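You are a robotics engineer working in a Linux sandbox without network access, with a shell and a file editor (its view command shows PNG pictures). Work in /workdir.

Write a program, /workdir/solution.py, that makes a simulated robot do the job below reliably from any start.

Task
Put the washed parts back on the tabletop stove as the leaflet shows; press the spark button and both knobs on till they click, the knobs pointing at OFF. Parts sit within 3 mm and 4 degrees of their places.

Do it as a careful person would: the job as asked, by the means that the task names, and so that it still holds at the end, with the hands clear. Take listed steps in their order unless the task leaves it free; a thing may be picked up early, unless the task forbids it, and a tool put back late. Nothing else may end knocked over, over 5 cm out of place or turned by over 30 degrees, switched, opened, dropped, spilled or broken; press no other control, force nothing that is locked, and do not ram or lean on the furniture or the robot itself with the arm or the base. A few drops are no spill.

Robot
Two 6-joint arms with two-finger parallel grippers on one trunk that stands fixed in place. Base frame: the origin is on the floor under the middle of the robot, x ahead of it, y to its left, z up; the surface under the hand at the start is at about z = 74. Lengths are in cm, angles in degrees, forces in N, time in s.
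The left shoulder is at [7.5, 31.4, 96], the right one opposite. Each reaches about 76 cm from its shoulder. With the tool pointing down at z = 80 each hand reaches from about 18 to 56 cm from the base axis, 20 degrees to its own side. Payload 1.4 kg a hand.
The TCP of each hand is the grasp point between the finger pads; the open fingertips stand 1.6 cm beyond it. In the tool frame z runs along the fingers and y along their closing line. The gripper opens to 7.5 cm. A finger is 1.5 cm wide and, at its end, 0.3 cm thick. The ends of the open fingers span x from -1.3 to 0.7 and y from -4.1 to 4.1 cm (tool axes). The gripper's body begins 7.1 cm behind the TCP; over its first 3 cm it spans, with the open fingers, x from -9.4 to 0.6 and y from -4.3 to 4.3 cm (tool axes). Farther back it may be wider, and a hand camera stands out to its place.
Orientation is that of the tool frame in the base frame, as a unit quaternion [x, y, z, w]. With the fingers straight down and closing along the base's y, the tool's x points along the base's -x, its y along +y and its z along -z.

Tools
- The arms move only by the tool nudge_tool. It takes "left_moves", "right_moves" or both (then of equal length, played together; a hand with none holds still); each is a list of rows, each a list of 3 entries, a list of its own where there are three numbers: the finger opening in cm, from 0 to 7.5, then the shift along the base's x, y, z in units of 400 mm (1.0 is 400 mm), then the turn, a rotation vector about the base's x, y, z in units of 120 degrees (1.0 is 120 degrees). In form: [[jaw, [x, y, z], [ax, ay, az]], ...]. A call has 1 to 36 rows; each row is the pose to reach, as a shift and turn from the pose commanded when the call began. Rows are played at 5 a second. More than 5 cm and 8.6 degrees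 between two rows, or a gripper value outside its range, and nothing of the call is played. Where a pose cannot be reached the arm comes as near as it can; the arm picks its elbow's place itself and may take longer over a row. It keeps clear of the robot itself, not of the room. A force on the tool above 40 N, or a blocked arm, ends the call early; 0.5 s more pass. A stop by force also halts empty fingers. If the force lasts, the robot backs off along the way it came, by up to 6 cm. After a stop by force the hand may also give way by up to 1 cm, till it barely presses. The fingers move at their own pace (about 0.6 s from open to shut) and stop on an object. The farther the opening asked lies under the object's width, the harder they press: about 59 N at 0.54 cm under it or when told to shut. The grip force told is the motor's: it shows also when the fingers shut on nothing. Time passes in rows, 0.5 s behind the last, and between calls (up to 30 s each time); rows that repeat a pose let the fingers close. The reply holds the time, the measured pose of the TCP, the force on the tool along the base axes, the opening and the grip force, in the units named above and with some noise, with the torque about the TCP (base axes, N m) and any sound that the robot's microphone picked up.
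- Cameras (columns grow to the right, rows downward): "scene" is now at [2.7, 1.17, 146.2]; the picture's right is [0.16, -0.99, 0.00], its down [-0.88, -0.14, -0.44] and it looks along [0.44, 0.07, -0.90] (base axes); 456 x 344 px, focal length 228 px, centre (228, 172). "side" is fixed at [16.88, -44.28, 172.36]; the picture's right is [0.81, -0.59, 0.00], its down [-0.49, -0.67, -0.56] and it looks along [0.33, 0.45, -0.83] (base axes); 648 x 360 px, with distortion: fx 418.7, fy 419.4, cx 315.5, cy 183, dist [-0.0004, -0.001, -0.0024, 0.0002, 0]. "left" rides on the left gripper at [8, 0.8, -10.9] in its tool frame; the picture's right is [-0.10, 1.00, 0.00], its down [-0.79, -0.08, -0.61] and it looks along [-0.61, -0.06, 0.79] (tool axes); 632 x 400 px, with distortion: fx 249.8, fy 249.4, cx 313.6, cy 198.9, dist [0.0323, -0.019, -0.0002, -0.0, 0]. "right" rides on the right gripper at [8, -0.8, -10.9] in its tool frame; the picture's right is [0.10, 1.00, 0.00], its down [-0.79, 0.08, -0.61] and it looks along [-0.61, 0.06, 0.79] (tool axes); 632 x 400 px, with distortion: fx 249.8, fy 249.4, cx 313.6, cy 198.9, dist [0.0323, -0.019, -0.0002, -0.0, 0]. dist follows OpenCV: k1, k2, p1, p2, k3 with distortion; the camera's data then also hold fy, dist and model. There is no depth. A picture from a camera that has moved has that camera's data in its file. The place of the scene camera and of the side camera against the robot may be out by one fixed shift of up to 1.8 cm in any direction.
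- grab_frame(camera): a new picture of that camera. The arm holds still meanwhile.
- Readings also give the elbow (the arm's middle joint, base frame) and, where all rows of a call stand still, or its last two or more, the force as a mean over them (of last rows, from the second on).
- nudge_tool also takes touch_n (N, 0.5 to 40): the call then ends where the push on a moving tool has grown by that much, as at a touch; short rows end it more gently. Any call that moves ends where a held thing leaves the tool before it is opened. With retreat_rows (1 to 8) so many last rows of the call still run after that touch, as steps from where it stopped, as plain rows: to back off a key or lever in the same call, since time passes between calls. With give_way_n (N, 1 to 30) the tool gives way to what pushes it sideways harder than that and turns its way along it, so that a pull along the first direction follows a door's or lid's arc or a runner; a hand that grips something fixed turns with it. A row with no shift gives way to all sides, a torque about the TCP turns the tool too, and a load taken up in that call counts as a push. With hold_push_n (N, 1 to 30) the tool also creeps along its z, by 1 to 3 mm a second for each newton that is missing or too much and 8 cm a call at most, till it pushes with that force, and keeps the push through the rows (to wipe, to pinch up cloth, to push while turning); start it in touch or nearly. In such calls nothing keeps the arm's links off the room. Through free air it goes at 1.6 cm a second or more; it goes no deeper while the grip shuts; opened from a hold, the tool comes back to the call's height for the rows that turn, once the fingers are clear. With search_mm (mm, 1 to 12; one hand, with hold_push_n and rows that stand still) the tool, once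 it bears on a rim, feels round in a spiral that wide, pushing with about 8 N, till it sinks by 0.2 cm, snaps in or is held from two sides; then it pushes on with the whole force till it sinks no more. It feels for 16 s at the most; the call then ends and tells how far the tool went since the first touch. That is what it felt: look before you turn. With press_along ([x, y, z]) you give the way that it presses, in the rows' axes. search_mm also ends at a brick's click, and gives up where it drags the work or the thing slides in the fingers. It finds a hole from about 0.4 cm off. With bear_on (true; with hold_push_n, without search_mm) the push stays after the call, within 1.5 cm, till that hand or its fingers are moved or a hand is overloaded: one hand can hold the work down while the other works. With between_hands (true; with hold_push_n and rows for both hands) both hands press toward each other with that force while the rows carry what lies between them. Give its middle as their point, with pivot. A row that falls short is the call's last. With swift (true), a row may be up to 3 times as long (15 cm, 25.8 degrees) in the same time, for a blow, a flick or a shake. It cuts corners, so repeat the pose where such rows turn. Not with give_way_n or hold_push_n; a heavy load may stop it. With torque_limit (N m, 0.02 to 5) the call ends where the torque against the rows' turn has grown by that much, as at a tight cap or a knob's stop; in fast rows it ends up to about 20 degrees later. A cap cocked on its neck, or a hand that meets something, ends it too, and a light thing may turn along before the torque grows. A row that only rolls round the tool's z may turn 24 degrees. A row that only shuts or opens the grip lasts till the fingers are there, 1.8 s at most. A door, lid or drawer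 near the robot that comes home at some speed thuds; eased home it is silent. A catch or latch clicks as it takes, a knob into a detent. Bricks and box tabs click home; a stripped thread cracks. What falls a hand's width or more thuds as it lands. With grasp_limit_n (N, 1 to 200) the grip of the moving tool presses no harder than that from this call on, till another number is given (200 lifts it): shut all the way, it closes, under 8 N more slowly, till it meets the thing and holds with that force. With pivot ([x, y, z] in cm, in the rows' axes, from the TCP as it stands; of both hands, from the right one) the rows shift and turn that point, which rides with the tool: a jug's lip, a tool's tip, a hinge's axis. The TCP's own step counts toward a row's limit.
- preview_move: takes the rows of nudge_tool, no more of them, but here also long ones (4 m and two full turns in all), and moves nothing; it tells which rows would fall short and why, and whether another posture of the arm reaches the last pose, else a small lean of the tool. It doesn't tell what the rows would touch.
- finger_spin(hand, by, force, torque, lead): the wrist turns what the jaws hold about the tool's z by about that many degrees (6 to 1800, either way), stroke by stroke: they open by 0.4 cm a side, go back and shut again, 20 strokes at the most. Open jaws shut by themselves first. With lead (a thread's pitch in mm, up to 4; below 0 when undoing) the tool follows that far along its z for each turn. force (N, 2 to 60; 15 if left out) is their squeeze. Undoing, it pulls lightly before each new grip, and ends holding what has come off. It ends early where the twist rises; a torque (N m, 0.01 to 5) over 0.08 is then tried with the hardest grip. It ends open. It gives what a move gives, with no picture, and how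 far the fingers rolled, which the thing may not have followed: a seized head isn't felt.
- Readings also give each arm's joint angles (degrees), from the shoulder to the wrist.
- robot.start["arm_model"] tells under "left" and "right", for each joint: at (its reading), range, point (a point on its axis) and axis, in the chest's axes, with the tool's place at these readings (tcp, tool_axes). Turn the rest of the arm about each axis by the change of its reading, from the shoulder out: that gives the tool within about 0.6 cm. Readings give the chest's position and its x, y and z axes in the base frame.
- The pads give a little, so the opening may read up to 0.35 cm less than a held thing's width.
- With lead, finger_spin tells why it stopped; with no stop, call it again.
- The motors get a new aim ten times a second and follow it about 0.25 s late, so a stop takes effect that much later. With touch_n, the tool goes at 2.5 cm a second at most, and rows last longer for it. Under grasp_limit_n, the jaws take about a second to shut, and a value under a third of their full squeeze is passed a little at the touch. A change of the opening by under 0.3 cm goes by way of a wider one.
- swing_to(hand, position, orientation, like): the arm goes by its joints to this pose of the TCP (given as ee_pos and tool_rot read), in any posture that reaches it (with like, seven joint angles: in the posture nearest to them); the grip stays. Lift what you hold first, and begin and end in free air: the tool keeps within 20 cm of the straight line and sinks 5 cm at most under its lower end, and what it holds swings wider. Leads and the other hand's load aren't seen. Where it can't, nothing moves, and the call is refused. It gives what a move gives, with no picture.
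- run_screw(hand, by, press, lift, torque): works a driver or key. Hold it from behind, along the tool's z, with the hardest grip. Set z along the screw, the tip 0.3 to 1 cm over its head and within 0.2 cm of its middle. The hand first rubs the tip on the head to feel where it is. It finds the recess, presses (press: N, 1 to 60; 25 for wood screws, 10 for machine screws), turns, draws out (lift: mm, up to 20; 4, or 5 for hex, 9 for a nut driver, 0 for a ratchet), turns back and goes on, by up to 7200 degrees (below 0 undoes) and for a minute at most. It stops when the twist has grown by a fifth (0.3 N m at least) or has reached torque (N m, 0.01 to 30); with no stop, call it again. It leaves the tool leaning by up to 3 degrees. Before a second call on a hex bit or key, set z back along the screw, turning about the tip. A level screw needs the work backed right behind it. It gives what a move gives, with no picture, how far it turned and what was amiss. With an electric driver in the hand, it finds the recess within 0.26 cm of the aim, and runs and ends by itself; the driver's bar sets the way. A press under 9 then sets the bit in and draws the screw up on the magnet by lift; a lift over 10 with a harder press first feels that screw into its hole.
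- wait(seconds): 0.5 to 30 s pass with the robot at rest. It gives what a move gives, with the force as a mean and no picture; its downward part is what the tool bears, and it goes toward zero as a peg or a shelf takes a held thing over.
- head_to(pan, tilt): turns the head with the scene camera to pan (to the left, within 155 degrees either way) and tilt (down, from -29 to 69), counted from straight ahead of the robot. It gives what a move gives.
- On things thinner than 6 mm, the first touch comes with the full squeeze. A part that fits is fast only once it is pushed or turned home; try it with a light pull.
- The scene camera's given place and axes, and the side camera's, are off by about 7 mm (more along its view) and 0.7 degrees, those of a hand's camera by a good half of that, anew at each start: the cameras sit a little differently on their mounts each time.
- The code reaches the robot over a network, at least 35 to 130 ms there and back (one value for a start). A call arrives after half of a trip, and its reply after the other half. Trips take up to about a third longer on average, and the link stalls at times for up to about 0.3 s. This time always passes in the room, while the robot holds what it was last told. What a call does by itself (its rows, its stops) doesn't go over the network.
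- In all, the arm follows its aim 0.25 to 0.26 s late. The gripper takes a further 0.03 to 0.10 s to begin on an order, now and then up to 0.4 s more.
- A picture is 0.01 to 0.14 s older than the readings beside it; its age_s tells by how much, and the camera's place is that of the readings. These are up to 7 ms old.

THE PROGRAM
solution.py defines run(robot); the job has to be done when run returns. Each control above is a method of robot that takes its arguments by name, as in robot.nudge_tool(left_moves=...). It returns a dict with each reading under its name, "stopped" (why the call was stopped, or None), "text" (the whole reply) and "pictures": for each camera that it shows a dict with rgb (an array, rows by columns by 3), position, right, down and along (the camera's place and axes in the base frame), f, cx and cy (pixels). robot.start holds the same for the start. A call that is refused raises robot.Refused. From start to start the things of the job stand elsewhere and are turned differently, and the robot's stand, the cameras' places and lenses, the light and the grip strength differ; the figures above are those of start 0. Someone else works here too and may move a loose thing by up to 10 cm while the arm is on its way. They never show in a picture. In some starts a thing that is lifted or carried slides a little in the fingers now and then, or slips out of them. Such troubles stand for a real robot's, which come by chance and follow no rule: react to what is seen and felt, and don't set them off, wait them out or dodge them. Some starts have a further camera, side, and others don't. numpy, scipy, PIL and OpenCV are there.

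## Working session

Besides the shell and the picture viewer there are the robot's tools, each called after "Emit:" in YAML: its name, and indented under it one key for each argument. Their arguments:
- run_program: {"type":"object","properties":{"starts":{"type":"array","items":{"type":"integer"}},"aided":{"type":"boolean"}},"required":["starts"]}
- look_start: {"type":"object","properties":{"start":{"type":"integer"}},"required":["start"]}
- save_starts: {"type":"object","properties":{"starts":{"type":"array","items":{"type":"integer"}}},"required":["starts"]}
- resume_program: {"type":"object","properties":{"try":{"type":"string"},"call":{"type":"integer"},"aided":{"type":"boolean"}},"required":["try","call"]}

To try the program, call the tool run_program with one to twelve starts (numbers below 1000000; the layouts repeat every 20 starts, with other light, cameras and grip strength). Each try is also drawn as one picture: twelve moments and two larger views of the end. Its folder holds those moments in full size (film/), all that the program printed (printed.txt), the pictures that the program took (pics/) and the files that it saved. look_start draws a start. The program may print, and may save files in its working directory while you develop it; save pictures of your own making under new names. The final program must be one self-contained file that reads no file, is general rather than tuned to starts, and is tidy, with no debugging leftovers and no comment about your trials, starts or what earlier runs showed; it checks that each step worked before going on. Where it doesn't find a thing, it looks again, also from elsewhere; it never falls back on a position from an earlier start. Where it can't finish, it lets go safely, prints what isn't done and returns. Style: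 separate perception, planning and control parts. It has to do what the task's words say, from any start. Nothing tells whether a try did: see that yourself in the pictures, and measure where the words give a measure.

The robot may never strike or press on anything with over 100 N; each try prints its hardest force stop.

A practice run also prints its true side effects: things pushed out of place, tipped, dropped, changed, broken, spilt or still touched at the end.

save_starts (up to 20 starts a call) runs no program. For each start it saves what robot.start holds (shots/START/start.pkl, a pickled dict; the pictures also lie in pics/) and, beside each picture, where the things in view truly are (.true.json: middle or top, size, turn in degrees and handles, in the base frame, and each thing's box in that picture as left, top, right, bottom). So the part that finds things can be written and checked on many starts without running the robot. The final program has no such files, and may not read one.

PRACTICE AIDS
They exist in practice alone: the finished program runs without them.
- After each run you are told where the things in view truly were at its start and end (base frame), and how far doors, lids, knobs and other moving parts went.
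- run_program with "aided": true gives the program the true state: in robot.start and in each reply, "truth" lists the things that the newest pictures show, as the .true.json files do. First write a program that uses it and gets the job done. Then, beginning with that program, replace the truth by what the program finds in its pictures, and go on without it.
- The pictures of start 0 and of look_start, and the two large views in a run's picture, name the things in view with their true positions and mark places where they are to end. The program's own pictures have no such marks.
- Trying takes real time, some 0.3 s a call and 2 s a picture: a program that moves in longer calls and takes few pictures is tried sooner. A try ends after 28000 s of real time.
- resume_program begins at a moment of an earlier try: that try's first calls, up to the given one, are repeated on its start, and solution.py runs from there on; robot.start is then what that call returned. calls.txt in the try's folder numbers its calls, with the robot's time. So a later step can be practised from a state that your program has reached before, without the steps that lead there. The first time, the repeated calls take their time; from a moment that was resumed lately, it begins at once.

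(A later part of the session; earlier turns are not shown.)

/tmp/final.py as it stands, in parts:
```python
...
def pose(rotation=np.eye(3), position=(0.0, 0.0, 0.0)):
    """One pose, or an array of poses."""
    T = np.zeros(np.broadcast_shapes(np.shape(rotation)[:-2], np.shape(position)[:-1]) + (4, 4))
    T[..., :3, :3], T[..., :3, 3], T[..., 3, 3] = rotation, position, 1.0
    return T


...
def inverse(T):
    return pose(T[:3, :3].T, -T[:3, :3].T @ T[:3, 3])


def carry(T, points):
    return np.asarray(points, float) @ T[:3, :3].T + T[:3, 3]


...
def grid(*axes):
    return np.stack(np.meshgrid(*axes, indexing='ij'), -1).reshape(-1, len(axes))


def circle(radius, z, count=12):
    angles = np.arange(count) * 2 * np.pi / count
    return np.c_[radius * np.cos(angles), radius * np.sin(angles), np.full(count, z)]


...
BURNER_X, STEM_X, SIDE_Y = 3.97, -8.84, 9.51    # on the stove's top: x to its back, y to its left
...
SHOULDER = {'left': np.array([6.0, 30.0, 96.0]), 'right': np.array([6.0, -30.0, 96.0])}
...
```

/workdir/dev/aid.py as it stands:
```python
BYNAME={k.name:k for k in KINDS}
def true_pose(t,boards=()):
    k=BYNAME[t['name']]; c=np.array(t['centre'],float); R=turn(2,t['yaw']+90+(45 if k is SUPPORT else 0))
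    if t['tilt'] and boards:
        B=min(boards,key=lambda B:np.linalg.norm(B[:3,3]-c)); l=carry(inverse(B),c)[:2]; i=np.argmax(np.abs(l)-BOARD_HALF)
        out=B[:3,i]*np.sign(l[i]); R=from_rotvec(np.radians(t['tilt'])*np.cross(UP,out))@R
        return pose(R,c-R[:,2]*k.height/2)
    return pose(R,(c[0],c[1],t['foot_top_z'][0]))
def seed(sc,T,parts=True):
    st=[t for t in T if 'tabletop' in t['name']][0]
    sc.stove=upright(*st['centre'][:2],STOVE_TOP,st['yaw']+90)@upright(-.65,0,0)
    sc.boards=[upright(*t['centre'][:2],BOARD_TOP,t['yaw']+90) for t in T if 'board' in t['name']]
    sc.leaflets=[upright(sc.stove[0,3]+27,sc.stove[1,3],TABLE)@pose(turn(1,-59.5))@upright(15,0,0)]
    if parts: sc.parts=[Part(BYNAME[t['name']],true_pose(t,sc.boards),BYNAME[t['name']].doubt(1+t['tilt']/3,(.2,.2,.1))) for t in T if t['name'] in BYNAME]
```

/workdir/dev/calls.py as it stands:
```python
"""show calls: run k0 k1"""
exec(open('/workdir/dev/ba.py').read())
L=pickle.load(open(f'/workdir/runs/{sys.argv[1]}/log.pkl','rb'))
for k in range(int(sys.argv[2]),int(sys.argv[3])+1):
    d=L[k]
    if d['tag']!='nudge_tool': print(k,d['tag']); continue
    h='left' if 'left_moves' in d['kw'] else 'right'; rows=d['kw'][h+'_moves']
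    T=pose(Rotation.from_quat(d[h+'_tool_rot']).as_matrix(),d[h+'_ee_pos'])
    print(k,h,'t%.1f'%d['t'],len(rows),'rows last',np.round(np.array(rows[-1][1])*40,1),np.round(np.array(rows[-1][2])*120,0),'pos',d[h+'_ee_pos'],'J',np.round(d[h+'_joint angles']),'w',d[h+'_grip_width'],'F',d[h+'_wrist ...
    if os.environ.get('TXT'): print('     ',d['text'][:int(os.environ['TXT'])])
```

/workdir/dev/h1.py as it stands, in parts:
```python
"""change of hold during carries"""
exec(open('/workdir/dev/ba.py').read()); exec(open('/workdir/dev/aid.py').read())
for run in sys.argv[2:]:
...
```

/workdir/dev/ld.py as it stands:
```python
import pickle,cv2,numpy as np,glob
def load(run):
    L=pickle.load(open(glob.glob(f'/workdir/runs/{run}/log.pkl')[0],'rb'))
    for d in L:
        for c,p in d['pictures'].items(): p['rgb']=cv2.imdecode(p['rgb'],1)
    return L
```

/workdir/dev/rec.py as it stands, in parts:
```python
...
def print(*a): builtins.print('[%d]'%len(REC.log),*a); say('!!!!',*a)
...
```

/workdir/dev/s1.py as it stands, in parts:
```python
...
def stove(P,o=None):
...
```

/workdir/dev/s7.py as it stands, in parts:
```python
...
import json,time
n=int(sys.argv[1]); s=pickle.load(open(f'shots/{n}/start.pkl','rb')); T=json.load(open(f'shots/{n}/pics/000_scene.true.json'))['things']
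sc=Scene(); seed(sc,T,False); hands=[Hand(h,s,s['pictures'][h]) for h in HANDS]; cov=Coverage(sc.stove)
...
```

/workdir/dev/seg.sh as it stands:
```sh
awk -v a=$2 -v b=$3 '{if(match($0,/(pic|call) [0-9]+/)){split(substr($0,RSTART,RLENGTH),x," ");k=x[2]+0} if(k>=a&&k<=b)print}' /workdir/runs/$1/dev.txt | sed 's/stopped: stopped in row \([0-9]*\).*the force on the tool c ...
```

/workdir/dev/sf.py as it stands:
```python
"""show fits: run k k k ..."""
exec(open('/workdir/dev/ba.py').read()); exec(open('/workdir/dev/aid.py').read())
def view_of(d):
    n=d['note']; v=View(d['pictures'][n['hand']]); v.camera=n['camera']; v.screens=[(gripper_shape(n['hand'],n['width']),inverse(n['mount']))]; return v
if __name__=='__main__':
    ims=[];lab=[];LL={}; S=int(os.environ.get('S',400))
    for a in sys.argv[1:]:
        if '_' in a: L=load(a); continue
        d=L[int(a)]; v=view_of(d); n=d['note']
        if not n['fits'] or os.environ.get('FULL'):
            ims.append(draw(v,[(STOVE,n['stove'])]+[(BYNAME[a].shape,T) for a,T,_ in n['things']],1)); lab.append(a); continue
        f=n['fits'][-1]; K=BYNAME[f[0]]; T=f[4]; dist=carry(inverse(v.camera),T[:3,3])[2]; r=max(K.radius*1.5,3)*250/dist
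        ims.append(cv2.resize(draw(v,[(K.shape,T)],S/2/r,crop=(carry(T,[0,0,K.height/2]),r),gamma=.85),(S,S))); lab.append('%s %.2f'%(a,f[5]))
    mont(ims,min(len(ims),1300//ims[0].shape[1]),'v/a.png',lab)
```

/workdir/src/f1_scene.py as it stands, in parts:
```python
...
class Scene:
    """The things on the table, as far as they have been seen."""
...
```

```bash
cd /workdir && sh dev/seg.sh 011_start26 176 235; echo; sh dev/seg.sh 011_start26 286 330; echo;  sh dev/seg.sh 011_start26 468 492
```

```text
pic 177 l 0.78/3332 | lame ring 0.89,0.88/481 [ 0.2  0.0  0.0 | 0.00  0.00  0.00] at 48.28 22.17 84.30 l0.4 y-10.2 TRUE [49.1, 22.4] y-48.0 t1 z84.3 
   call 182 left {'touch_n': 8} F [0.1, -0.2, -0.5] w 5.67 
pic 183 l 0.77/3218 | lame ring 0.80,0.80/481 [-0.0  0.1 -0.0 | 0.02 -0.01 -0.00] at 48.16 22.20 83.09 l0.2 y-10.2 TRUE [49.0, 22.5] y-48.0 t0 z83.1 
     misfit 0.04 0.15 0.2
   jaws 7.5 -> 7.47
pic 186 l 0.76/3468 | lame ring 0.84,0.84/429 [ 0.4 -0.1  0.0 |-0.04 -0.06  0.07] at 48.09 22.17 83.01 l0.4 y-10.3 TRUE [49.0, 22.5] y-48.0 t0 z83.0 
     misfit 0.07 0.07 0.4
== right small flame ring left cost 0.5 lean 10 from [49.3 38.7 74.6] direct
pic 188 l 0.67/1004 | lame ring 0.96,0.96/311 [ 0.2  0.2 -0.0 |-0.06  0.13  0.02] at 49.27 38.79 74.64 l0.4 y-0.0 TRUE [50.1, 38.9] y-92.0 t0 z74.6 
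pic 190 l 0.61/595 | lame ring 0.95,0.95/336 [ 0.4 -0.0 -0.0 | 0.19 -0.21  0.12] at 49.46 38.58 74.75 l0.6 y-0.0 TRUE [50.1, 38.9] y-92.0 t0 z74.6 
   call 191 left {'touch_n': 10} F [-1.9, 0.8, 0.7] w 6.25 
pic 192 l 0.80/395 | lame ring 0.44,0.93/319 [-0.4  0.1  0.0 |-0.86  0.85  0.09] at 48.60 39.43 74.85 l0.4 y-0.0 TRUE [50.1, 38.9] y-92.0 t0 z74.6 
   jaws 0.0 -> 4.29
pic 196 l 0.67/616 | lame ring 0.95,0.95/320 [ 0.3 -0.5 -0.0 |-0.17 -0.03  0.01] at 48.66 39.25 77.20 l0.1 y9.8 TRUE [50.0, 38.9] y-92.0 t0 z76.9 
!!!! the small flame ring cannot be put down as it is held; trying again
!!!! the small flame ring cannot be put down as it is held; trying again
pic 200 l 0.68/408 | lame ring 0.95,0.95/321 [ 0.1 -0.0  0.0 |-0.01 -0.01  0.01] at 48.66 40.58 76.55 l0.4 y10.2 TRUE [49.7, 40.3] y-92.0 t0 z76.4 
   call 201 left {'touch_n': 8} F [0.4, 0.2, 0.0] w 4.29 
   jaws 6.3 -> 6.29
pic 204 l 0.62/795 | lame ring 0.95,0.95/318 [ 0.2  0.1 -0.0 | 0.03 -0.15  0.14] at 48.54 40.32 74.74 l0.2 y10.1 TRUE [49.5, 40.3] y-92.0 t0 z74.6 
== right small flame ring left cost 0.6 lean 10 from [48.5 40.3 74.7] direct
pic 206 l 0.63/851 | lame ring 0.94,0.94/310 [ 0.2  0.3  0.0 | 0.04 -0.03 -0.03] at 48.58 40.29 74.71 l0.6 y10.1 TRUE [49.5, 40.3] y-92.0 t0 z74.6 
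pic 208 l 0.62/422 | lame ring 0.94,0.94/342 [-0.2 -0.1  0.0 |-0.02  0.04 -0.08] at 48.56 40.33 74.63 l0.4 y10.1 TRUE [49.5, 40.3] y-92.0 t0 z74.6 
   call 209 left {'touch_n': 10} F [0.8, -0.1, 1.7] w 6.29 
pic 210 l 0.67/322 | lame ring 0.94,0.94/358 [-0.0 -0.1 -0.0 | 0.02 -0.00 -0.02] at 48.57 40.33 74.61 l0.3 y10.1 TRUE [49.5, 40.3] y-92.0 t0 z74.6 
   jaws 0.0 -> 4.3
pic 213 l 0.67/480 | lame ring 0.96,0.96/317 [-0.2 -1.1  0.0 | 0.16 -0.03  0.12] at 48.47 40.24 76.95 l0.7 y10.1 TRUE [49.4, 40.1] y-92.0 t0 z76.9 
pic 215 l 0.80/2072 | lame ring 0.95,0.95/319 [ 0.2  0.0 -0.0 |-0.01  0.00 -0.00] at 47.41 3.70 87.42 l1.8 y-100.2 TRUE [48.5, 4.1] y158.0 t2 z87.4 
!!!! the left hand did not get through; trying again
pic 219 l 0.84/1972 | lame ring 0.98,0.98/317 [ 0.1 -0.0  0.0 | 0.00  0.02  0.01] at 49.00 2.48 89.45 l4.3 y-90.8 TRUE [49.7, 3.1] y167.0 t4 z89.5 
!!!! the small flame ring cannot be put down as it is held; trying again
!!!! the left hand did not get through; trying again
pic 224 l 0.73/1683 | lame ring 0.96,0.96/319 [ 0.2  0.0 -0.0 | 0.00 -0.00  0.01] at 35.80 -1.16 82.92 l1.9 y-40.8 TRUE [36.8, -0.9] y-143.0 t2 z82.9 
   call 225 left {'touch_n': 8} F [-0.3, 1.0, -0.2] w 4.31 
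   jaws 6.3 -> 6.32
pic 228 l 0.77/1623 | lame ring 0.88,0.89/314 [ 0.1 -0.0 -0.0 |-0.44  0.26 -0.05] at 36.09 -1.46 80.55 l0.1 y-40.9 TRUE [37.1, -1.2] y-143.0 t0 z80.6 
== right small flame ring left cost 0.5 lean 10 from [36.1 -1.5 80.5] direct
pic 230 l 0.76/1807 | lame ring 0.89,0.88/313 [ 0.4 -0.1 -0.0 |-0.05  0.02  0.05] at 36.04 -1.44 80.59 l0.6 y-40.9 TRUE [37.1, -1.2] y-143.0 t0 z80.6 
pic 232 l 0.74/1765 | lame ring 0.87,0.86/341 [-0.2  0.4  0.0 |-0.02  0.03  0.07] at 36.02 -1.41 80.66 l0.5 y-40.9 TRUE [37.1, -1.2] y-143.0 t0 z80.6 
   call 233 left {'touch_n': 10} F [0.1, -0.8, 0.2] w 6.32 
pic 234 l 0.70/1615 | lame ring 0.87,0.88/355 [ 0.0 -0.1 -0.0 | 0.02 -0.00 -0.02] at 36.04 -1.42 80.64 l0.5 y-40.9 TRUE [37.1, -1.2] y-143.0 t0 z80.6 
   jaws 0.0 -> 4.4

pic 287 r 0.00/0 | urner cap 0.78,0.78/205 [-0.0 -0.4  0.0 |-0.03  0.08  0.04] at 69.43 -13.07 74.08 l0.9 y0.0 TRUE [70.6, -12.6] y-168.0 t0 z74.0 
pic 289 r 0.00/0 | urner cap 0.65,0.73/205 [ 0.3 -0.8  0.0 |-0.01 -0.16  0.01] at 69.42 -13.23 74.09 l1.6 y0.0 TRUE [70.6, -12.6] y-168.0 t0 z74.0 
   call 290 right {'touch_n': 10} F [-3.0, -0.1, 1.1] w 6.3 
pic 291 r 0.00/0 | urner cap 0.53,0.61/219 [ 0.0  0.0  0.0 | 0.00  0.00  0.00] at 69.42 -13.23 74.09 l1.6 y0.0 TRUE [70.6, -12.6] y-168.0 t0 z74.0 NOT THERE
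   LOSE small burner cap [ 69.4 -13.2  74.1] 11
!!!! the small burner cap is not where it was; trying again
pic 294 r 0.00/0
     admit small burner cap m1.50 at 69.7 -13.0 74.2 l0 TRUE [70.6, -12.6] y-168.0 t0 z74.0
     admit stove knob m1.51 at 34.7 -14.1 74.7 l0 TRUE [35.7, -13.8] y-110.0 t0 z74.6
== right small burner cap right cost 6.5 lean 45 from [ 69.7 -13.   74.2] direct
pic 296 r 0.00/0 | urner cap 0.82,0.83/213 [ 2.4 -4.7  0.0 |-0.57 -0.60  0.08] at 69.11 -13.61 74.32 l5.7 y0.0 TRUE [70.6, -12.6] y-168.0 t0 z74.0 
pic 298 r 0.00/0 | urner cap 0.62,0.70/197 [ 0.4 -0.5  0.0 |-0.10  0.13 -0.21] at 69.02 -13.47 74.11 l6.3 y0.0 TRUE [70.6, -12.6] y-168.0 t0 z74.0 
   call 299 right {'touch_n': 10} F [5.4, 1.3, -1.4] w 6.27 
pic 300 r 0.00/0 | urner cap 0.48,0.64/217 [ 0.7 -4.5 -0.2 |-0.49  0.02 -0.01] at 68.53 -13.46 74.10 l10.7 y-0.1 TRUE [70.6, -12.6] y-168.0 t0 z74.0 
!!!! the fingers did not get round the small burner cap; trying again
== right small burner cap right cost 4.2 lean 41 from [ 68.5 -13.5  74.1] direct
pic 303 r 0.00/0 | urner cap 0.84,0.85/193 [-1.8  2.5 -0.2 | 0.61  0.28  0.02] at 69.14 -13.17 74.11 l7.9 y-0.2 TRUE [70.6, -12.6] y-168.0 t0 z74.0 
pic 305 r 0.00/0 | urner cap 0.75,0.75/193 [-0.2 -0.3 -0.0 |-0.10 -0.02 -0.04] at 69.03 -13.19 74.07 l8.1 y-0.2 TRUE [70.6, -12.6] y-168.0 t0 z74.0 
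   call 306 right {'touch_n': 10} F [1.3, 0.5, -0.1] w 6.27 
pic 307 r 0.00/0 | urner cap 0.54,0.62/192 [ 0.0  0.0  0.0 | 0.00  0.00  0.00] at 69.03 -13.19 74.07 l8.1 y-0.2 TRUE [70.6, -12.6] y-168.0 t0 z74.0 NOT THERE
   LOSE small burner cap [ 69.  -13.2  74.1] 11
!!!! the small burner cap is not where it was; trying again
pic 310 r 0.00/0
     admit small burner cap m1.52 at 69.7 -13.0 74.2 l1 TRUE [70.6, -12.6] y-168.0 t0 z74.0
     admit stove knob m1.52 at 34.7 -14.1 74.6 l0 TRUE [35.7, -13.8] y-110.0 t0 z74.6
== right small burner cap right cost 6.5 lean 46 from [ 69.7 -13.   74.2] direct
pic 312 r 0.00/0 | urner cap 0.80,0.78/216 [ 0.4 -4.6 -0.0 |-0.69 -0.60  0.01] at 68.99 -13.58 74.21 l5.2 y-0.0 TRUE [70.6, -12.6] y-168.0 t0 z74.0 
pic 314 r 0.00/0 | urner cap 0.59,0.75/197 [ 3.1 -2.5  0.3 |-0.31 -0.03 -0.05] at 68.68 -13.61 74.17 l8.5 y0.1 TRUE [70.6, -12.6] y-168.0 t0 z74.0 
   call 315 right {'touch_n': 10} F [0.3, 0.6, -1.8] w 6.29 
pic 316 r 0.00/0 | urner cap 0.46,0.61/211 [-0.9 -1.9 -0.2 |-0.93 -0.46  0.01] at 67.74 -14.07 74.17 l9.9 y0.0 TRUE [70.6, -12.6] y-168.0 t0 z74.0 
!!!! the fingers did not get round the small burner cap; trying again
== right small burner cap right cost 3.3 lean 40 from [ 67.7 -14.1  74.2] direct
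pic 319 r 0.00/0 | urner cap 0.84,0.86/186 [-1.1  2.6 -0.1 | 1.39  0.88 -0.03] at 69.13 -13.19 74.14 l7.1 y-0.0 TRUE [70.6, -12.6] y-168.0 t0 z74.0 
pic 321 r 0.00/0 | urner cap 0.71,0.72/192 [-0.3 -0.1 -0.0 |-0.02 -0.06 -0.02] at 69.11 -13.25 74.12 l7.1 y-0.1 TRUE [70.6, -12.6] y-168.0 t0 z74.0 
   call 322 right {'touch_n': 10} F [1.6, 0.6, 1.1] w 6.29 
pic 323 r 0.00/0 | urner cap 0.60,0.67/193 [ 0.2 -0.2  0.0 | 0.09  0.04 -0.04] at 69.20 -13.21 74.08 l7.4 y-0.0 TRUE [70.6, -12.6] y-168.0 t0 z74.0 
   jaws 0.0 -> 4.36
pic 329 r 0.00/0 | urner cap 0.70,0.79/192 [ 1.1  3.6  0.2 | 0.05 -0.08  0.34] at 68.85 -13.43 76.67 l4.3 y10.0 TRUE [70.4, -12.6] y-168.0 t0 z76.3 

pic 468 r 0.84/3194 | tove knob 0.85,0.85/316 [ 0.5  0.0 -0.2 | 0.04  0.01 -0.05] at 35.27 3.29 80.58 l0.5 y-0.5 TRUE [36.2, 3.5] y-92.0 t0 z80.6 
     misfit 0.05 -0.05 0.5
== spark button right cost 0.9 lean 15 from [ 44.3 -24.   74.7] direct
pic 470 r 0.78/1395 | rk button 0.99,0.99/117 [-0.3 -0.1 -0.0 | 0.18  0.06 -0.05] at 44.50 -23.95 74.62 l0.5 y-0.0 TRUE [45.5, -23.7] y91.0 t0 z74.6 
pic 472 r 0.82/1122 | rk button 0.98,0.98/129 [-0.0 -0.0  0.0 | 0.00 -0.06 -0.04] at 44.50 -24.01 74.57 l0.5 y0.0 TRUE [45.5, -23.7] y91.0 t0 z74.6 
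   call 473 right {'touch_n': 10} F [-0.4, 0.7, 1.2] w 3.99 
pic 474 r 0.81/880 | rk button 0.96,0.96/141 [-0.0  0.2 -0.0 |-0.01 -0.02 -0.06] at 44.50 -24.03 74.51 l0.4 y-0.0 TRUE [45.5, -23.7] y91.0 t0 z74.6 
   jaws 0.0 -> 2.06
pic 481 r 0.80/1097 | rk button 0.99,0.99/74 [ 0.1 -1.7  0.0 | 0.15 -0.10  0.11] at 44.46 -24.09 76.95 l1.6 y9.8 TRUE [45.5, -23.8] y91.0 t1 z77.0 
!!!! the spark button cannot be put down as it is held; trying again
!!!! the spark button cannot be put down as it is held; trying again
pic 485 r 0.81/1169 | rk button 0.99,0.99/76 [-0.2  0.2 -0.0 |-0.02 -0.01  0.01] at 44.77 -22.59 76.68 l0.3 y9.8 TRUE [45.8, -22.3] y91.0 t1 z76.7 
   call 486 right {'touch_n': 8} F [0.8, -0.2, 1.1] w 2.06 
   jaws 4.0 -> 3.98
pic 489 r 0.78/1534 | rk button 0.97,0.97/118 [-0.3 -0.1 -0.0 |-0.04  0.14  0.01] at 44.75 -22.40 74.61 l0.3 y9.9 TRUE [45.8, -22.1] y91.0 t0 z74.6 
== spark button right cost 0.8 lean 15 from [ 44.7 -22.4  74.6] direct
pic 491 r 0.78/1578 | rk button 0.99,0.99/118 [-0.2  0.0 -0.0 | 0.02 -0.01  0.03] at 44.77 -22.41 74.63 l0.6 y9.9 TRUE [45.8, -22.1] y91.0 t0 z74.6 
```

```bash
cd /workdir && S=320 python dev/sf.py 011_start26 287 289 291 296 298 300 312 329 011_start23 187 189 011_start22 194 011_start41 98 105 113 011_start25 208 210 && cp v/a.png v/b.png && FULL=1 python dev/sf.py 011_start26 188 190 192 206 && grep -n "^   pic 1\(88\|90\|92\|96\)" runs/011_start26/dev.txt
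```

```text
194:   pic 188 t400 l loc 0.67/1004 [-0.1 -0.3 -0.0 | 0.06  0.16  0.13] 
196:   pic 190 t404 l loc 0.61/595 [ 0.8 -0.1  0.3 | 0.12 -0.27  0.04] 
199:   pic 192 t408 l loc 0.80/395 [-0.5  0.6 -0.8 |-0.90  0.77  0.22] 
202:   pic 196 t414 l loc 0.67/616 [-0.2  0.2 -0.1 | 0.07 -0.12  0.03] 
```

View /workdir/v/b.png

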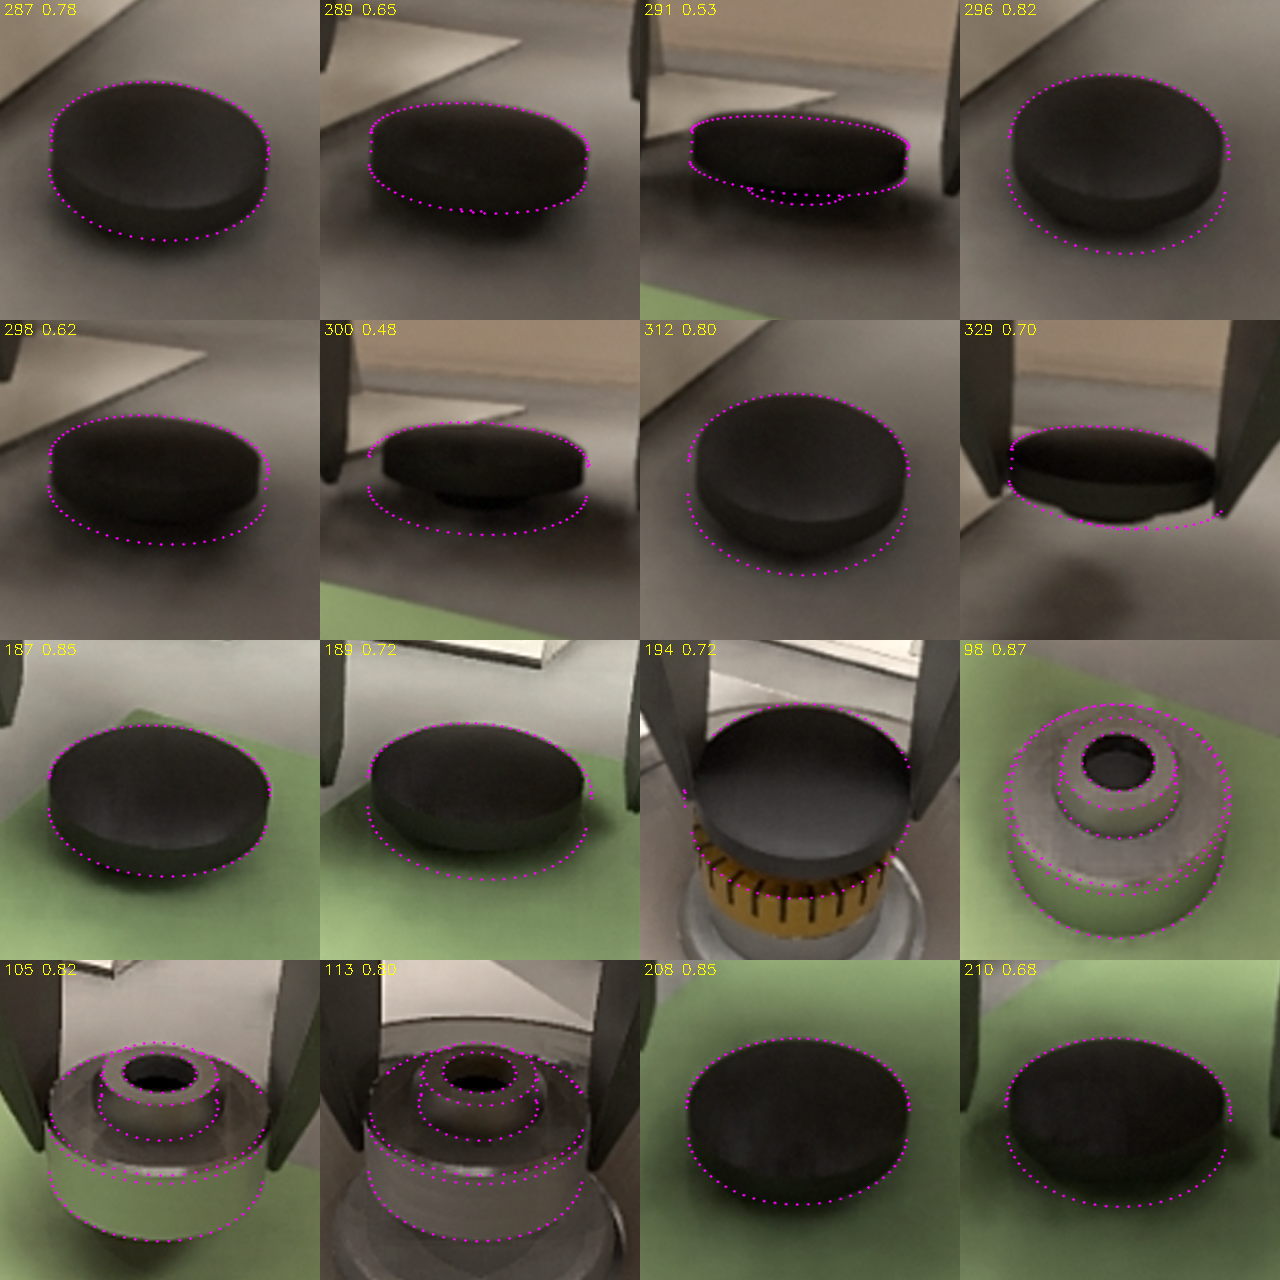

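View /workdir/v/a.png

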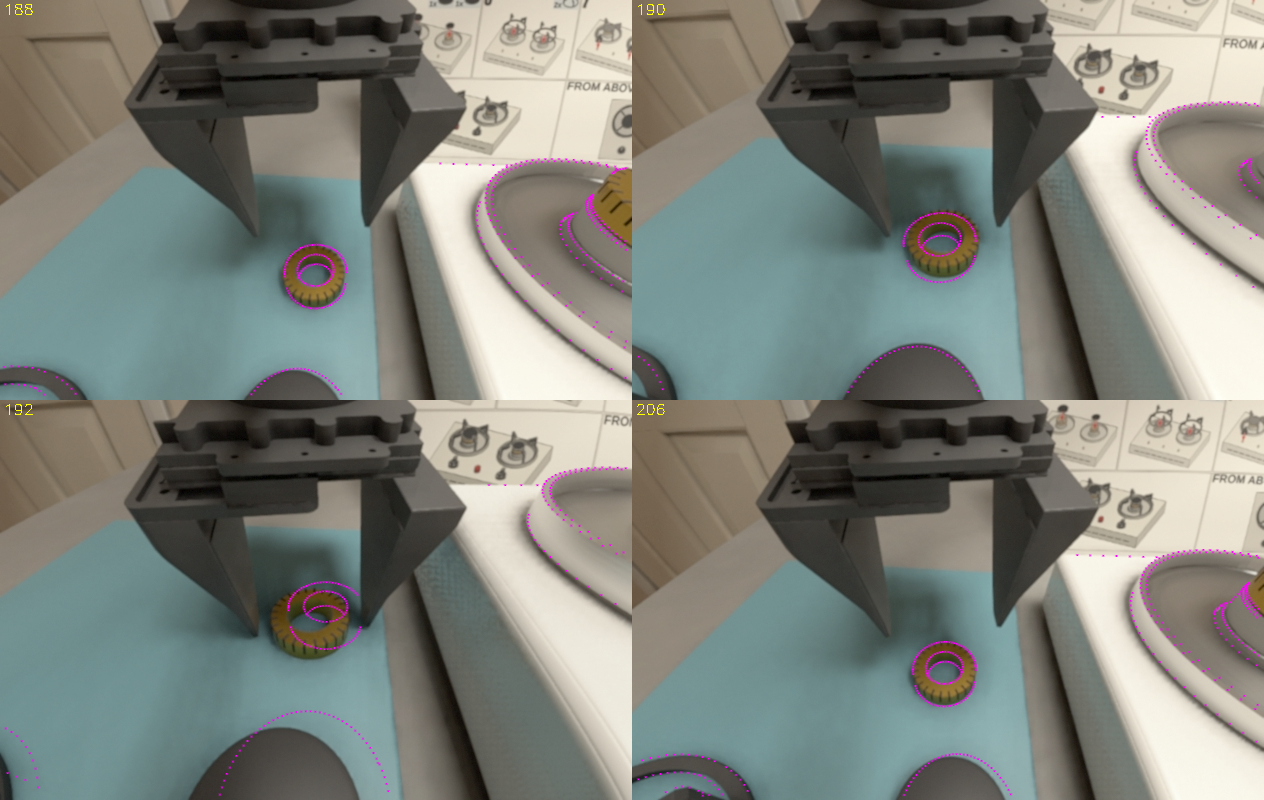

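```bash
cd /workdir && python dev/calls.py 011_start26 214 223; python dev/calls.py 011_start23 244 247; python dev/calls.py 011_start26 475 483; sh dev/seg.sh 011_start26 491 520;  sh dev/seg.sh 011_start41 160 175
```

```text
214 left t442.6 18 rows last [ -0.2 -38.2  12. ] [   4.    2. -110.] pos [49.24, 2.44, 90.95] J [ 35.  60.   0.  31.  81.  84. -66.] w 4.31 F [-2.9, 1.1, -1.7] None
215 grab_frame
216 left t446.7 2 rows last [ 0.6 -0.5  0.9] [ -0.  -2. -10.] pos [51.13, 1.09, 92.0] J [ 35.  61.   0.  27.  80.  83. -77.] w 4.3 F [-3.4, 2.5, -2.3] None
217 left t447.5 1 rows last [ 0.9 -0.5  0.6] [-1. -2.  0.] pos [52.61, 0.03, 92.87] J [ 35.  62.   0.  22.  78.  84. -76.] w 4.3 F [-2.1, 1.0, -2.7] None
218 left t449.1 4 rows last [-2.2  1.4 -1.1] [ 1.  6. 20.] pos [49.55, 2.16, 91.39] J [ 35.  61.   0.  28.  81.  84. -57.] w 4.3 F [2.0, -1.8, -1.2] None
219 grab_frame
220 left t453.1 1 rows last [-0.1 -0.   0.5] [-1.  0. -0.] pos [50.87, 1.22, 91.77] J [ 34.  62.   0.  24.  79.  83. -57.] w 4.3 F [-1.8, 1.7, -2.4] None
221 left t455.6 8 rows last [-12.9  -4.6  -7.2] [-1.  5. 50.] pos [35.72, -1.79, 84.86] J [46. 41.  0. 77. 52. 89.  4.] w 4.3 F [0.1, -0.3, -0.7] None
222 left t457.0 4 rows last [-0.9  0.8  4.1] [-1.  2. -0.] pos [34.67, -0.8, 88.59] J [45. 37.  0. 76. 58. 86.  3.] w 4.3 F [-0.2, 0.3, -1.6] None
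223 left t458.4 3 rows last [ 2.1 -1.6 -3.6] [ 1. -6.  1.] pos [36.56, -2.49, 85.34] J [47. 41.  0. 77. 50. 92.  4.] w 4.3 F [0.7, -1.1, -0.8] None
244 right t526.8 3 rows last [ 0.  -0.1  3.5] [-0. -0. -0.] pos [45.95, 6.36, 87.31] J [43. 47.  0. 64. 40. 92.  1.] w 4.34 F [2.1, 2.1, -0.9] None
245 right t528.1 3 rows last [1.2 0.8 2.4] [-2.  3.  1.] pos [47.03, 7.18, 89.93] J [42. 59.  0. 36. 61. 91.  0.] w 4.34 F [-4.0, -3.1, -0.8] None
246 right t529.0 1 rows last [-0.9 -0.7 -0.3] [-2.  2.  0.] pos [46.19, 6.54, 89.77] J [42. 60.  0. 34. 65. 90.  0.] w 4.34 F [-3.1, -3.7, -0.8] None
247 right t530.8 5 rows last [-9.5 -3.7 -5.6] [ 4. -5.  0.] pos [36.47, 2.88, 83.96] J [ 48.  30.   0. 100.  22.  93.   4.] w 4.34 F [1.2, 3.0, -0.9] None
475 right t907.9 1 rows last [-0. -0. -0.] [-0.  0. -0.] pos [45.38, -23.7, 76.62] J [  9.  38.   0. 104.  23.  89.  -3.] w 3.99 F [-0.1, 0.2, -0.1] None
476 right t908.6 1 rows last [-0.  -0.1  0. ] [-0.  0. -0.] pos [45.34, -23.8, 76.6] J [  9.  38.   0. 104.  23.  89.  -3.] w 3.99 F [0.5, 0.3, -0.3] None
477 right t909.4 1 rows last [-0.  0.  0.] [-0.  0. -0.] pos [45.33, -23.78, 76.59] J [  9.  38.   0. 104.  23.  89.  -3.] w 3.99 F [0.1, 0.3, 0.4] None
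478 right t910.2 1 rows last [-0.  0.  0.] [-0.  0. -0.] pos [45.3, -23.76, 76.61] J [  9.  38.   0. 104.  23.  89.  -3.] w 3.99 F [-0.5, -0.5, -0.3] None
479 right t911.6 3 rows last [0. 0. 0.] [0. 0. 0.] pos [45.26, -23.75, 76.64] J [  9.  38.   0. 104.  23.  89.  -3.] w 2.06 F [0.3, 0.0, 0.5] None
480 right t912.6 2 rows last [-0.  -0.   2.5] [-0.  0. -0.] pos [45.22, -23.78, 79.01] J [  9.  35.   0. 103.  28.  89.  -3.] w 2.06 F [0.4, -0.3, -1.5] None
481 grab_frame
482 right t915.9 4 rows last [-0.1  0.   3.9] [ 0.  0. -0.] pos [45.13, -23.66, 82.99] J [  9.  31.   0. 100.  35.  89.  -3.] w 2.06 F [-0.3, -0.2, -1.7] None
483 right t917.3 4 rows last [-0.  0.  4.] [-0. -0.  0.] pos [45.16, -23.64, 87.04] J [ 9. 27.  0. 95. 43. 89. -3.] w 2.06 F [-0.2, -0.1, -1.7] None
pic 491 r 0.78/1578 | rk button 0.99,0.99/118 [-0.2  0.0 -0.0 | 0.02 -0.01  0.03] at 44.77 -22.41 74.63 l0.6 y9.9 TRUE [45.8, -22.1] y91.0 t0 z74.6 
pic 493 r 0.80/1228 | rk button 0.99,0.99/131 [ 0.2 -0.1  0.0 |-0.02  0.03 -0.03] at 44.74 -22.38 74.61 l0.4 y9.9 TRUE [45.8, -22.1] y91.0 t0 z74.6 
   call 494 right {'touch_n': 10} F [1.3, -0.3, 1.4] w 3.98 
pic 495 r 0.78/954 | rk button 0.96,0.96/139 [-0.0  0.2 -0.0 | 0.02 -0.02 -0.06] at 44.76 -22.40 74.55 l0.4 y9.9 TRUE [45.8, -22.1] y91.0 t0 z74.6 
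   jaws 0.0 -> 2.05
pic 498 r 0.80/1252 | rk button 0.99,0.99/83 [ 0.2 -0.2  0.0 | 0.00  0.10  0.04] at 44.70 -22.30 76.85 l0.2 y10.0 TRUE [45.7, -22.0] y91.0 t0 z76.9 
pic 500 r 0.84/3445 | rk button 0.94,0.94/83 [-0.1  0.1 -0.0 | 0.00 -0.01  0.01] at 35.03 12.92 86.26 l0.5 y59.5 TRUE [35.9, 13.1] y141.0 t0 z86.3 
pic 502 r 0.82/2917 | rk button 0.98,0.98/79 [-0.5 -0.2  0.0 |-0.00  0.01 -0.01] at 34.91 12.67 82.23 l0.8 y59.8 TRUE [35.8, 12.8] y141.0 t0 z82.2 
   call 504 right {'touch_n': 8} F [-2.3, -2.2, -2.1] w 2.05 stopped: None heard snap
pic 505 r 0.81/2694 | rk button 0.97,0.97/80 [-0.2  0.2  0.0 |-0.01  0.01 -0.01] at 35.27 12.83 80.64 l0.2 y59.5 TRUE [36.2, 13.0] y141.0 t1 z80.6 
     misfit 0.04 0.01 0.2
   jaws 4.0 -> 3.94
pic 509 r 0.81/3408 | rk button 0.98,0.98/116 [ 0.4  0.3  0.0 | 0.02  0.05 -0.03] at 35.30 12.83 80.60 l0.5 y59.7 TRUE [36.2, 13.0] y141.0 t0 z80.6 
     misfit 0.05 -0.03 0.5
pic 511 r 0.84/3585 | rk button 0.96,0.96/126 [ 0.4 -0.4 -0.0 |-0.01 -0.02  0.02] at 35.28 12.81 80.62 l0.8 y59.7 TRUE [36.2, 13.0] y141.0 t0 z80.6 
     misfit 0.02 -0.01 0.8
 | n support 0.90,0.90/822 [-0.2  0.1  0.1 | 0.01 -0.01 -0.02] at 48.25 22.22 80.92 l0.1 y134.9 TRUE [49.1, 22.5] y-180.0 t0 z80.9 
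     misfit 0.11 0.02 0.2
 | tove knob 0.93,0.93/249 [ 0.2 -0.6  0.4 |-0.01 -0.02  0.05] at 35.32 22.29 80.67 l0.4 y-0.4 TRUE [36.2, 22.5] y-89.0 t0 z80.6 
     misfit 0.01 0.04 0.4
pic 513 r 0.83/4667 | n support 0.83,0.82/894 [-0.2 -0.0  0.4 |-0.00  0.03  0.01] at 48.04 3.19 80.95 l0.4 y-135.1 TRUE [49.0, 3.4] y90.0 t0 z80.9 
     misfit 0.02 0.05 0.4
 | rk button 0.88,0.88/81 [ 0.2  0.1  0.0 |-0.00  0.01 -0.02] at 35.28 12.81 80.60 l1.0 y59.7 TRUE [36.2, 13.0] y141.0 t0 z80.6 
     misfit 0.03 -0.03 1.0
 | tove knob 0.86,0.85/161 [-0.0 -0.2 -0.0 |-0.04 -0.02  0.03] at 35.23 3.27 80.61 l0.5 y-0.5 TRUE [36.2, 3.5] y-92.0 t0 z80.6 
     misfit 0.01 -0.02 0.5
!!!! All parts are in their places.
pic 160 r 0.87/2255 | rner head 0.79,0.79/395 [ 0.0  0.1 -0.0 |-0.00  0.00 -0.00] at 43.71 7.48 82.65 l0.3 y50.1 TRUE [43.7, 8.3] y-79.0 t3 z82.6 
     misfit 0.13 1.24 0.3
   call 161 right {'hold_push_n': 8, 'search_mm': 6} F [-0.7, -0.4, 1.2] w 4.14 stopped: stopped in row 6 (right hand): it sank and bears again, or is held from two heard None
pic 162 r 0.85/2160 | rner head 0.76,0.75/319 [-0.4 -0.3 -0.0 | 0.01 -0.04  0.00] at 43.98 7.68 81.38 l0.9 y50.2 TRUE [44.0, 8.5] y-79.0 t2 z81.4 
     misfit 0.21 -0.03 0.9
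   jaws 6.1 -> 6.06
pic 165 r 0.85/2419 | rner head 0.82,0.80/455 [ 2.0 -1.0  0.0 | 0.03  0.05 -0.01] at 43.86 7.59 81.40 l2.2 y49.9 TRUE [44.0, 8.5] y-79.0 t0 z81.4 
     misfit 0.06 -0.01 2.2
== left large flame ring right cost 5.4 lean 40 from [ 67.5 -13.5  74.1] [32.4 12.3 80.6]
pic 167 r 0.00/0 | lame ring 0.96,0.96/449 [-0.1 -0.3  0.0 |-0.07  0.13 -0.07] at 67.39 -13.32 74.01 l0.4 y0.0 TRUE [67.5, -12.3] y30.0 t0 z74.0 
pic 169 r 0.00/0 | lame ring 0.96,0.96/401 [ 0.1 -0.2  0.0 | 0.01 -0.00 -0.03] at 67.40 -13.32 73.98 l0.5 y0.0 TRUE [67.5, -12.3] y30.0 t0 z74.0 
   call 170 right {'touch_n': 10} F [1.0, 0.4, -0.6] w 7.46 
pic 171 r 0.00/0 | lame ring 0.91,0.91/366 [ 0.2 -0.3  0.0 |-0.02 -0.04 -0.01] at 67.38 -13.36 73.97 l0.8 y0.0 TRUE [67.5, -12.3] y30.0 t0 z74.0 
   jaws 0.0 -> 5.6
```

```bash
cd /workdir && cat > dev/r1.py <<'E'
exec(open('/workdir/dev/ba.py').read()); exec(open('/workdir/dev/aid.py').read())
import json
import matplotlib; matplotlib.use('Agg'); import matplotlib.pyplot as plt
fig,ax=plt.subplots(1,2,figsize=(13,8)); rows=[]
for n in range(20):
    T=json.load(open(f'shots/{n}/pics/000_scene.true.json'))['things']
    sc=Scene(); seed(sc,T)
    for p in sc.parts:
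        c=p.pose[:3,3]; d=min(np.hypot(*(c-S)[:2]) for S in SHOULDER.values()); l=carry(inverse(sc.stove),c)
        rows.append((d,n,p.kind.name,c.round(1),l[:2].round(1),sc.stove[:2,3].round(1)))
        for a,q in zip(ax,(c,l)): a.add_patch(plt.Circle((-q[1],q[0]),p.kind.radius,fill=False,color='r' if c[2]<74.3 else 'g',lw=.5))
    if len(sc.parts)!=13: print(n,len(sc.parts))
for r in sorted(rows,key=lambda r:-r[0])[:22]: print('%.1f'%r[0],*r[1:])
ax[1].add_patch(plt.Rectangle((-19,-13),38,26,fill=False))
for a in ax: a.set_aspect(1); a.autoscale(); a.grid()
plt.tight_layout(); plt.savefig('v/a.png',dpi=100)
E
python dev/r1.py || echo fail
```

```text
failTraceback (most recent call last):
  File "/workdir/dev/r1.py", line 3, in <module>
    import matplotlib; matplotlib.use('Agg'); import matplotlib.pyplot as plt
    ^^^^^^^^^^^^^^^^^
ModuleNotFoundError: No module named 'matplotlib'
```

```bash
cd /workdir && cat > dev/r1.py <<'E'
exec(open('/workdir/dev/ba.py').read()); exec(open('/workdir/dev/aid.py').read())
import json
rows=[]; im=np.full((900,1100,3),255,'u1')
def px(q,o): return (int(550-q[1]*7),int(o-q[0]*7))
for n in range(20):
    T=json.load(open(f'shots/{n}/pics/000_scene.true.json'))['things']
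    sc=Scene(); seed(sc,T)
    for p in sc.parts:
        c=p.pose[:3,3]; d=min(np.hypot(*(c-S)[:2]) for S in SHOULDER.values()); l=carry(inverse(sc.stove),c)
        rows.append((d,n,p.kind.name,c.round(1),l[:2].round(1),sc.stove[:2,3].round(1)))
        for o,q in zip((560,720),(c,l)): cv2.circle(im,px(q,o),int(p.kind.radius*7),(0,0,255) if c[2]<74.3 else (0,150,0),1)
    if len(sc.parts)!=13: print(n,len(sc.parts))
for r in sorted(rows,key=lambda r:-r[0])[:22]: print('%.1f'%r[0],*r[1:])
cv2.rectangle(im,px((13,19),720),px((-13,-19),720),(0,0,0))
for S in SHOULDER.values(): cv2.circle(im,px(S,560),int(68.5*7),(255,0,0),1)
cv2.imwrite('v/a.png',im)
E
python dev/r1.py
```

```text
69.2 16 large flame ring [ 73.9 -16.8  74. ] [ 23.8 -24.8] [50.1  8. ]
67.9 10 small burner head [68.5 -3.5 74. ] [ 18.4 -11.5] [50.1  8. ]
67.4 3 small burner head [ 71.3 -13.2  74. ] [ 26.2 -31.2] [45.1 18. ]
67.1 10 drip pan [ 73.1 -30.2  74.4] [ 23.  -38.2] [50.1  8. ]
66.9 6 small burner cap [ 70.6 -12.6  74. ] [ 25.5 -25.6] [45.1 13. ]
66.3 17 small burner head [ 70.5 -14.6  74. ] [ 25.4 -27.6] [45.1 13. ]
64.6 9 small burner head [ 70.6 -27.8  74. ] [ 26.1 -29.8] [45.1  2.4]
64.0 1 large flame ring [ 67.5 -12.4  74. ] [ 27.4 -30.4] [40.1 18. ]
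63.5 2 small burner head [ 69.5 -27.7  74. ] [ 24.4 -30.7] [45.1  3. ]
63.3 15 small burner head [ 69.3 -30.   74. ] [ 24.2 -38. ] [45.1  8. ]
62.8 19 small burner head [ 67.  -15.2  74. ] [ 27. -28.] [40.  12.8]
62.5 12 small burner head [ 67.2 -17.2  74.6] [ 17.2 -35.2] [50. 18.]
61.8 12 drip pan [60.6 58.9 74.6] [10.6 40.9] [50. 18.]
61.2 5 small burner head [ 65.6 -16.1  74.6] [ 16.5 -23.5] [49.6  7.7]
60.4 0 small burner head [ 64.2 -13.6  74.4] [ 21.  -26.1] [43.2 12.5]
60.3 12 large burner head [64.6 44.2 74.6] [14.6 26.2] [50. 18.]
60.1 10 large burner head [66.  33.5 74.6] [15.9 25.5] [50.1  8. ]
59.8 14 small burner head [ 64.7 -18.4  74.4] [ 19.6 -26.4] [45.1  8. ]
59.8 16 small burner head [ 64.6 -18.2  74.6] [ 14.5 -26.2] [50.1  8. ]
59.7 5 drip pan [ 65.7 -32.   74.6] [ 16.8 -39.4] [49.6  7.7]
59.3 0 drip pan [ 65.3 -30.   74.5] [ 22.1 -42.5] [43.2 12.5]
59.2 12 drip pan [ 65.2 -30.5  74.6] [ 15.2 -48.5] [50. 18.]
```

View /workdir/v/a.png

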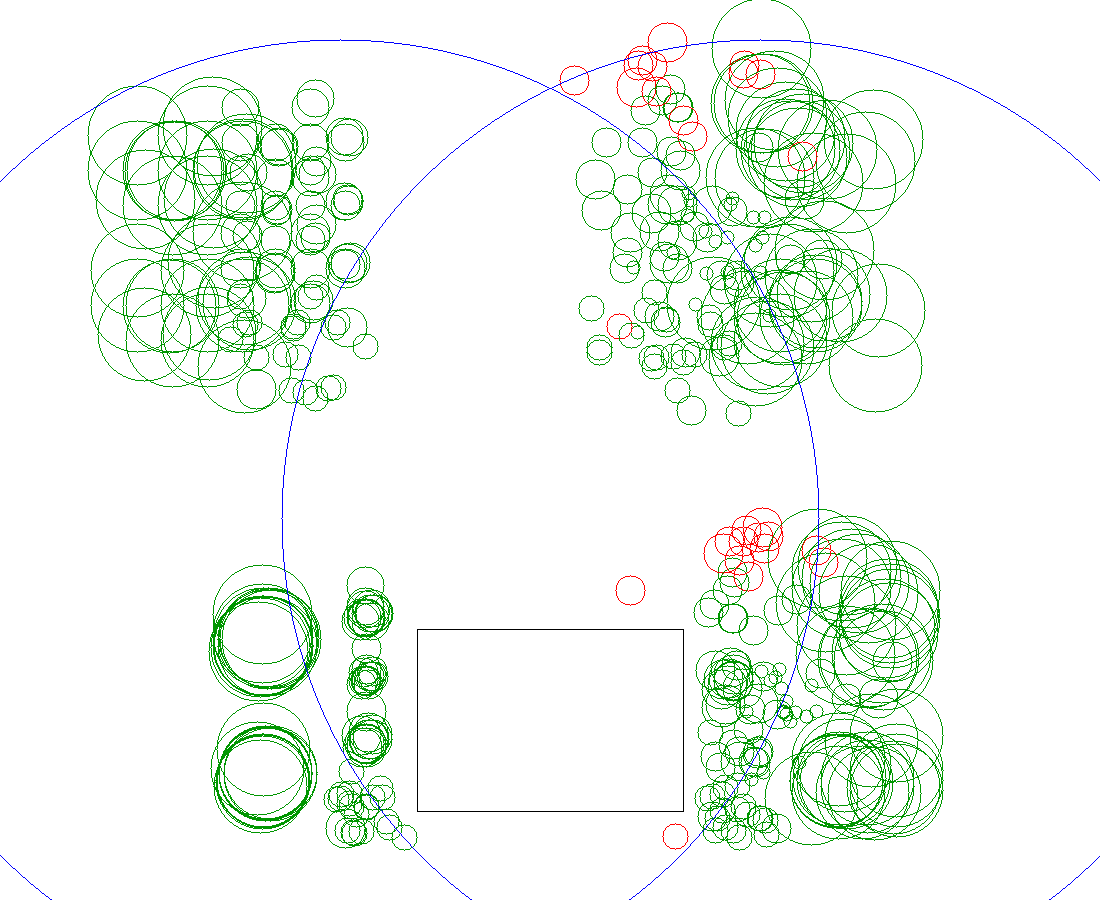

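```bash
cd /workdir && cat > dev/mkchains.py <<'E'
"""cut the logs into chains of sightings of one part"""
exec(open('/workdir/dev/ba.py').read()); exec(open('/workdir/dev/aid.py').read())
os.makedirs('/workdir/dev/chains',exist_ok=True)
for run in sys.argv[1:]:
    L=pickle.load(open(f'/workdir/runs/{run}/log.pkl','rb')); chains=[]; cur=None
    pics=[(k,d) for k,d in enumerate(L) if d.get('note')]
    # offset of the true frame: from the seated heads
    stove=pics[-1][1]['note']['stove']; last={}
    for k,d in pics:
        for t in d.get('truth') or []:
            if 'burner head' in t['name'] and abs(t['foot_top_z'][0]-81.41)<.12 and t['tilt']<2: last.setdefault(t['name'],[]).append(t['centre'][:2])
    off={s:np.median(last[n],0)-carry(stove,(BURNER_X,s*SIDE_Y,0))[:2] for s,n in((1,'large burner head'),(-1,'small burner head')) if n in last}
    for k,d in pics:
        n=d['note']
        if len(n['fits'])!=1: cur=None; continue
        f=n['fits'][0]; held=n['hold'] is not None
        c=[t for t in d['truth'] if t['name']==f[0]]
        t=min(c,key=lambda t:np.linalg.norm(np.array(t['centre'])-f[4][:3,3])) if c else None
        first=not held and abs(np.degrees(f[3][0][0,0]**.5)-1.5)<1e-6
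        if first: cur=[]; chains.append(cur)
        if cur is None or (cur and cur[0]['kind']!=f[0]): cur=None; continue
        if cur and cur[-1]['held'] and not held: stage='free'
        elif cur and cur[-1]['stage']=='free': stage='free'
        else: stage='held' if held else 'rest'
        cur.append(dict(run=run,k=k,kind=f[0],held=held,stage=stage,prior=f[1],cov=f[2],args=f[3],result=f[4],sup=f[5:7],truth=t,off=off,
                        pic=d['pictures'][n['hand']],note={a:b for a,b in n.items() if a!='fits'}))
    pickle.dump(chains,open(f'/workdir/dev/chains/{run}.pkl','wb')); print(run,len(chains),sum(map(len,chains)),off)
E
python dev/mkchains.py 010_start21 010_start34 011_start22 011_start23 011_start24 011_start25 011_start26 011_start27 011_start36 011_start41; du -sh dev/chains; df -h /workdir | tail -1
```

```text
4.0K	dev/chains
/dev/vda        252G  3.0G   79G   4% /Traceback (most recent call last):
  File "/workdir/dev/mkchains.py", line 19, in <module>
    first=not held and abs(np.degrees(f[3][0][0,0]**.5)-1.5)<1e-6
                                      ~~~~~~~^^^^^
TypeError: 'float' object is not subscriptable
```

```bash
cd /workdir && sed -i 's/first=not held and abs(np.degrees(f\[3\]\[0\]\[0,0\]\*\*.5)-1.5)<1e-6/a0=f[3][0]; first=not held and abs((np.degrees(a0[0,0]**.5) if np.ndim(a0) else a0)-1.5)<1e-6/' dev/mkchains.py && python dev/mkchains.py 010_start21 010_start34 011_start22 011_start23 011_start24 011_start25 011_start26 011_start27 011_start36 011_start41; du -sh dev/chains
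```

```text
010_start21 5 29 {1: array([ 0.76 , -0.559])}
010_start34 12 94 {1: array([-0.095,  0.158]), -1: array([0.122, 0.178])}
011_start22 14 124 {1: array([-0.633, -0.564]), -1: array([-0.741, -0.544])}
011_start23 17 139 {1: array([ 0.209, -1.155]), -1: array([ 0.091, -1.135])}
011_start24 14 113 {1: array([-0.139, -1.282]), -1: array([-0.241, -1.275])}
011_start25 16 123 {1: array([ 1.235, -1.088]), -1: array([ 1.33 , -1.069])}
011_start26 22 163 {1: array([0.863, 0.271]), -1: array([0.965, 0.291])}
011_start27 20 179 {1: array([ 0.634, -1.194]), -1: array([ 0.593, -1.274])}
011_start36 4 32 {1: array([-0.224,  1.149]), -1: array([-0.121,  1.068])}
011_start41 14 135 {1: array([0.032, 0.941]), -1: array([0.172, 0.961])}
346M	dev/chains
```

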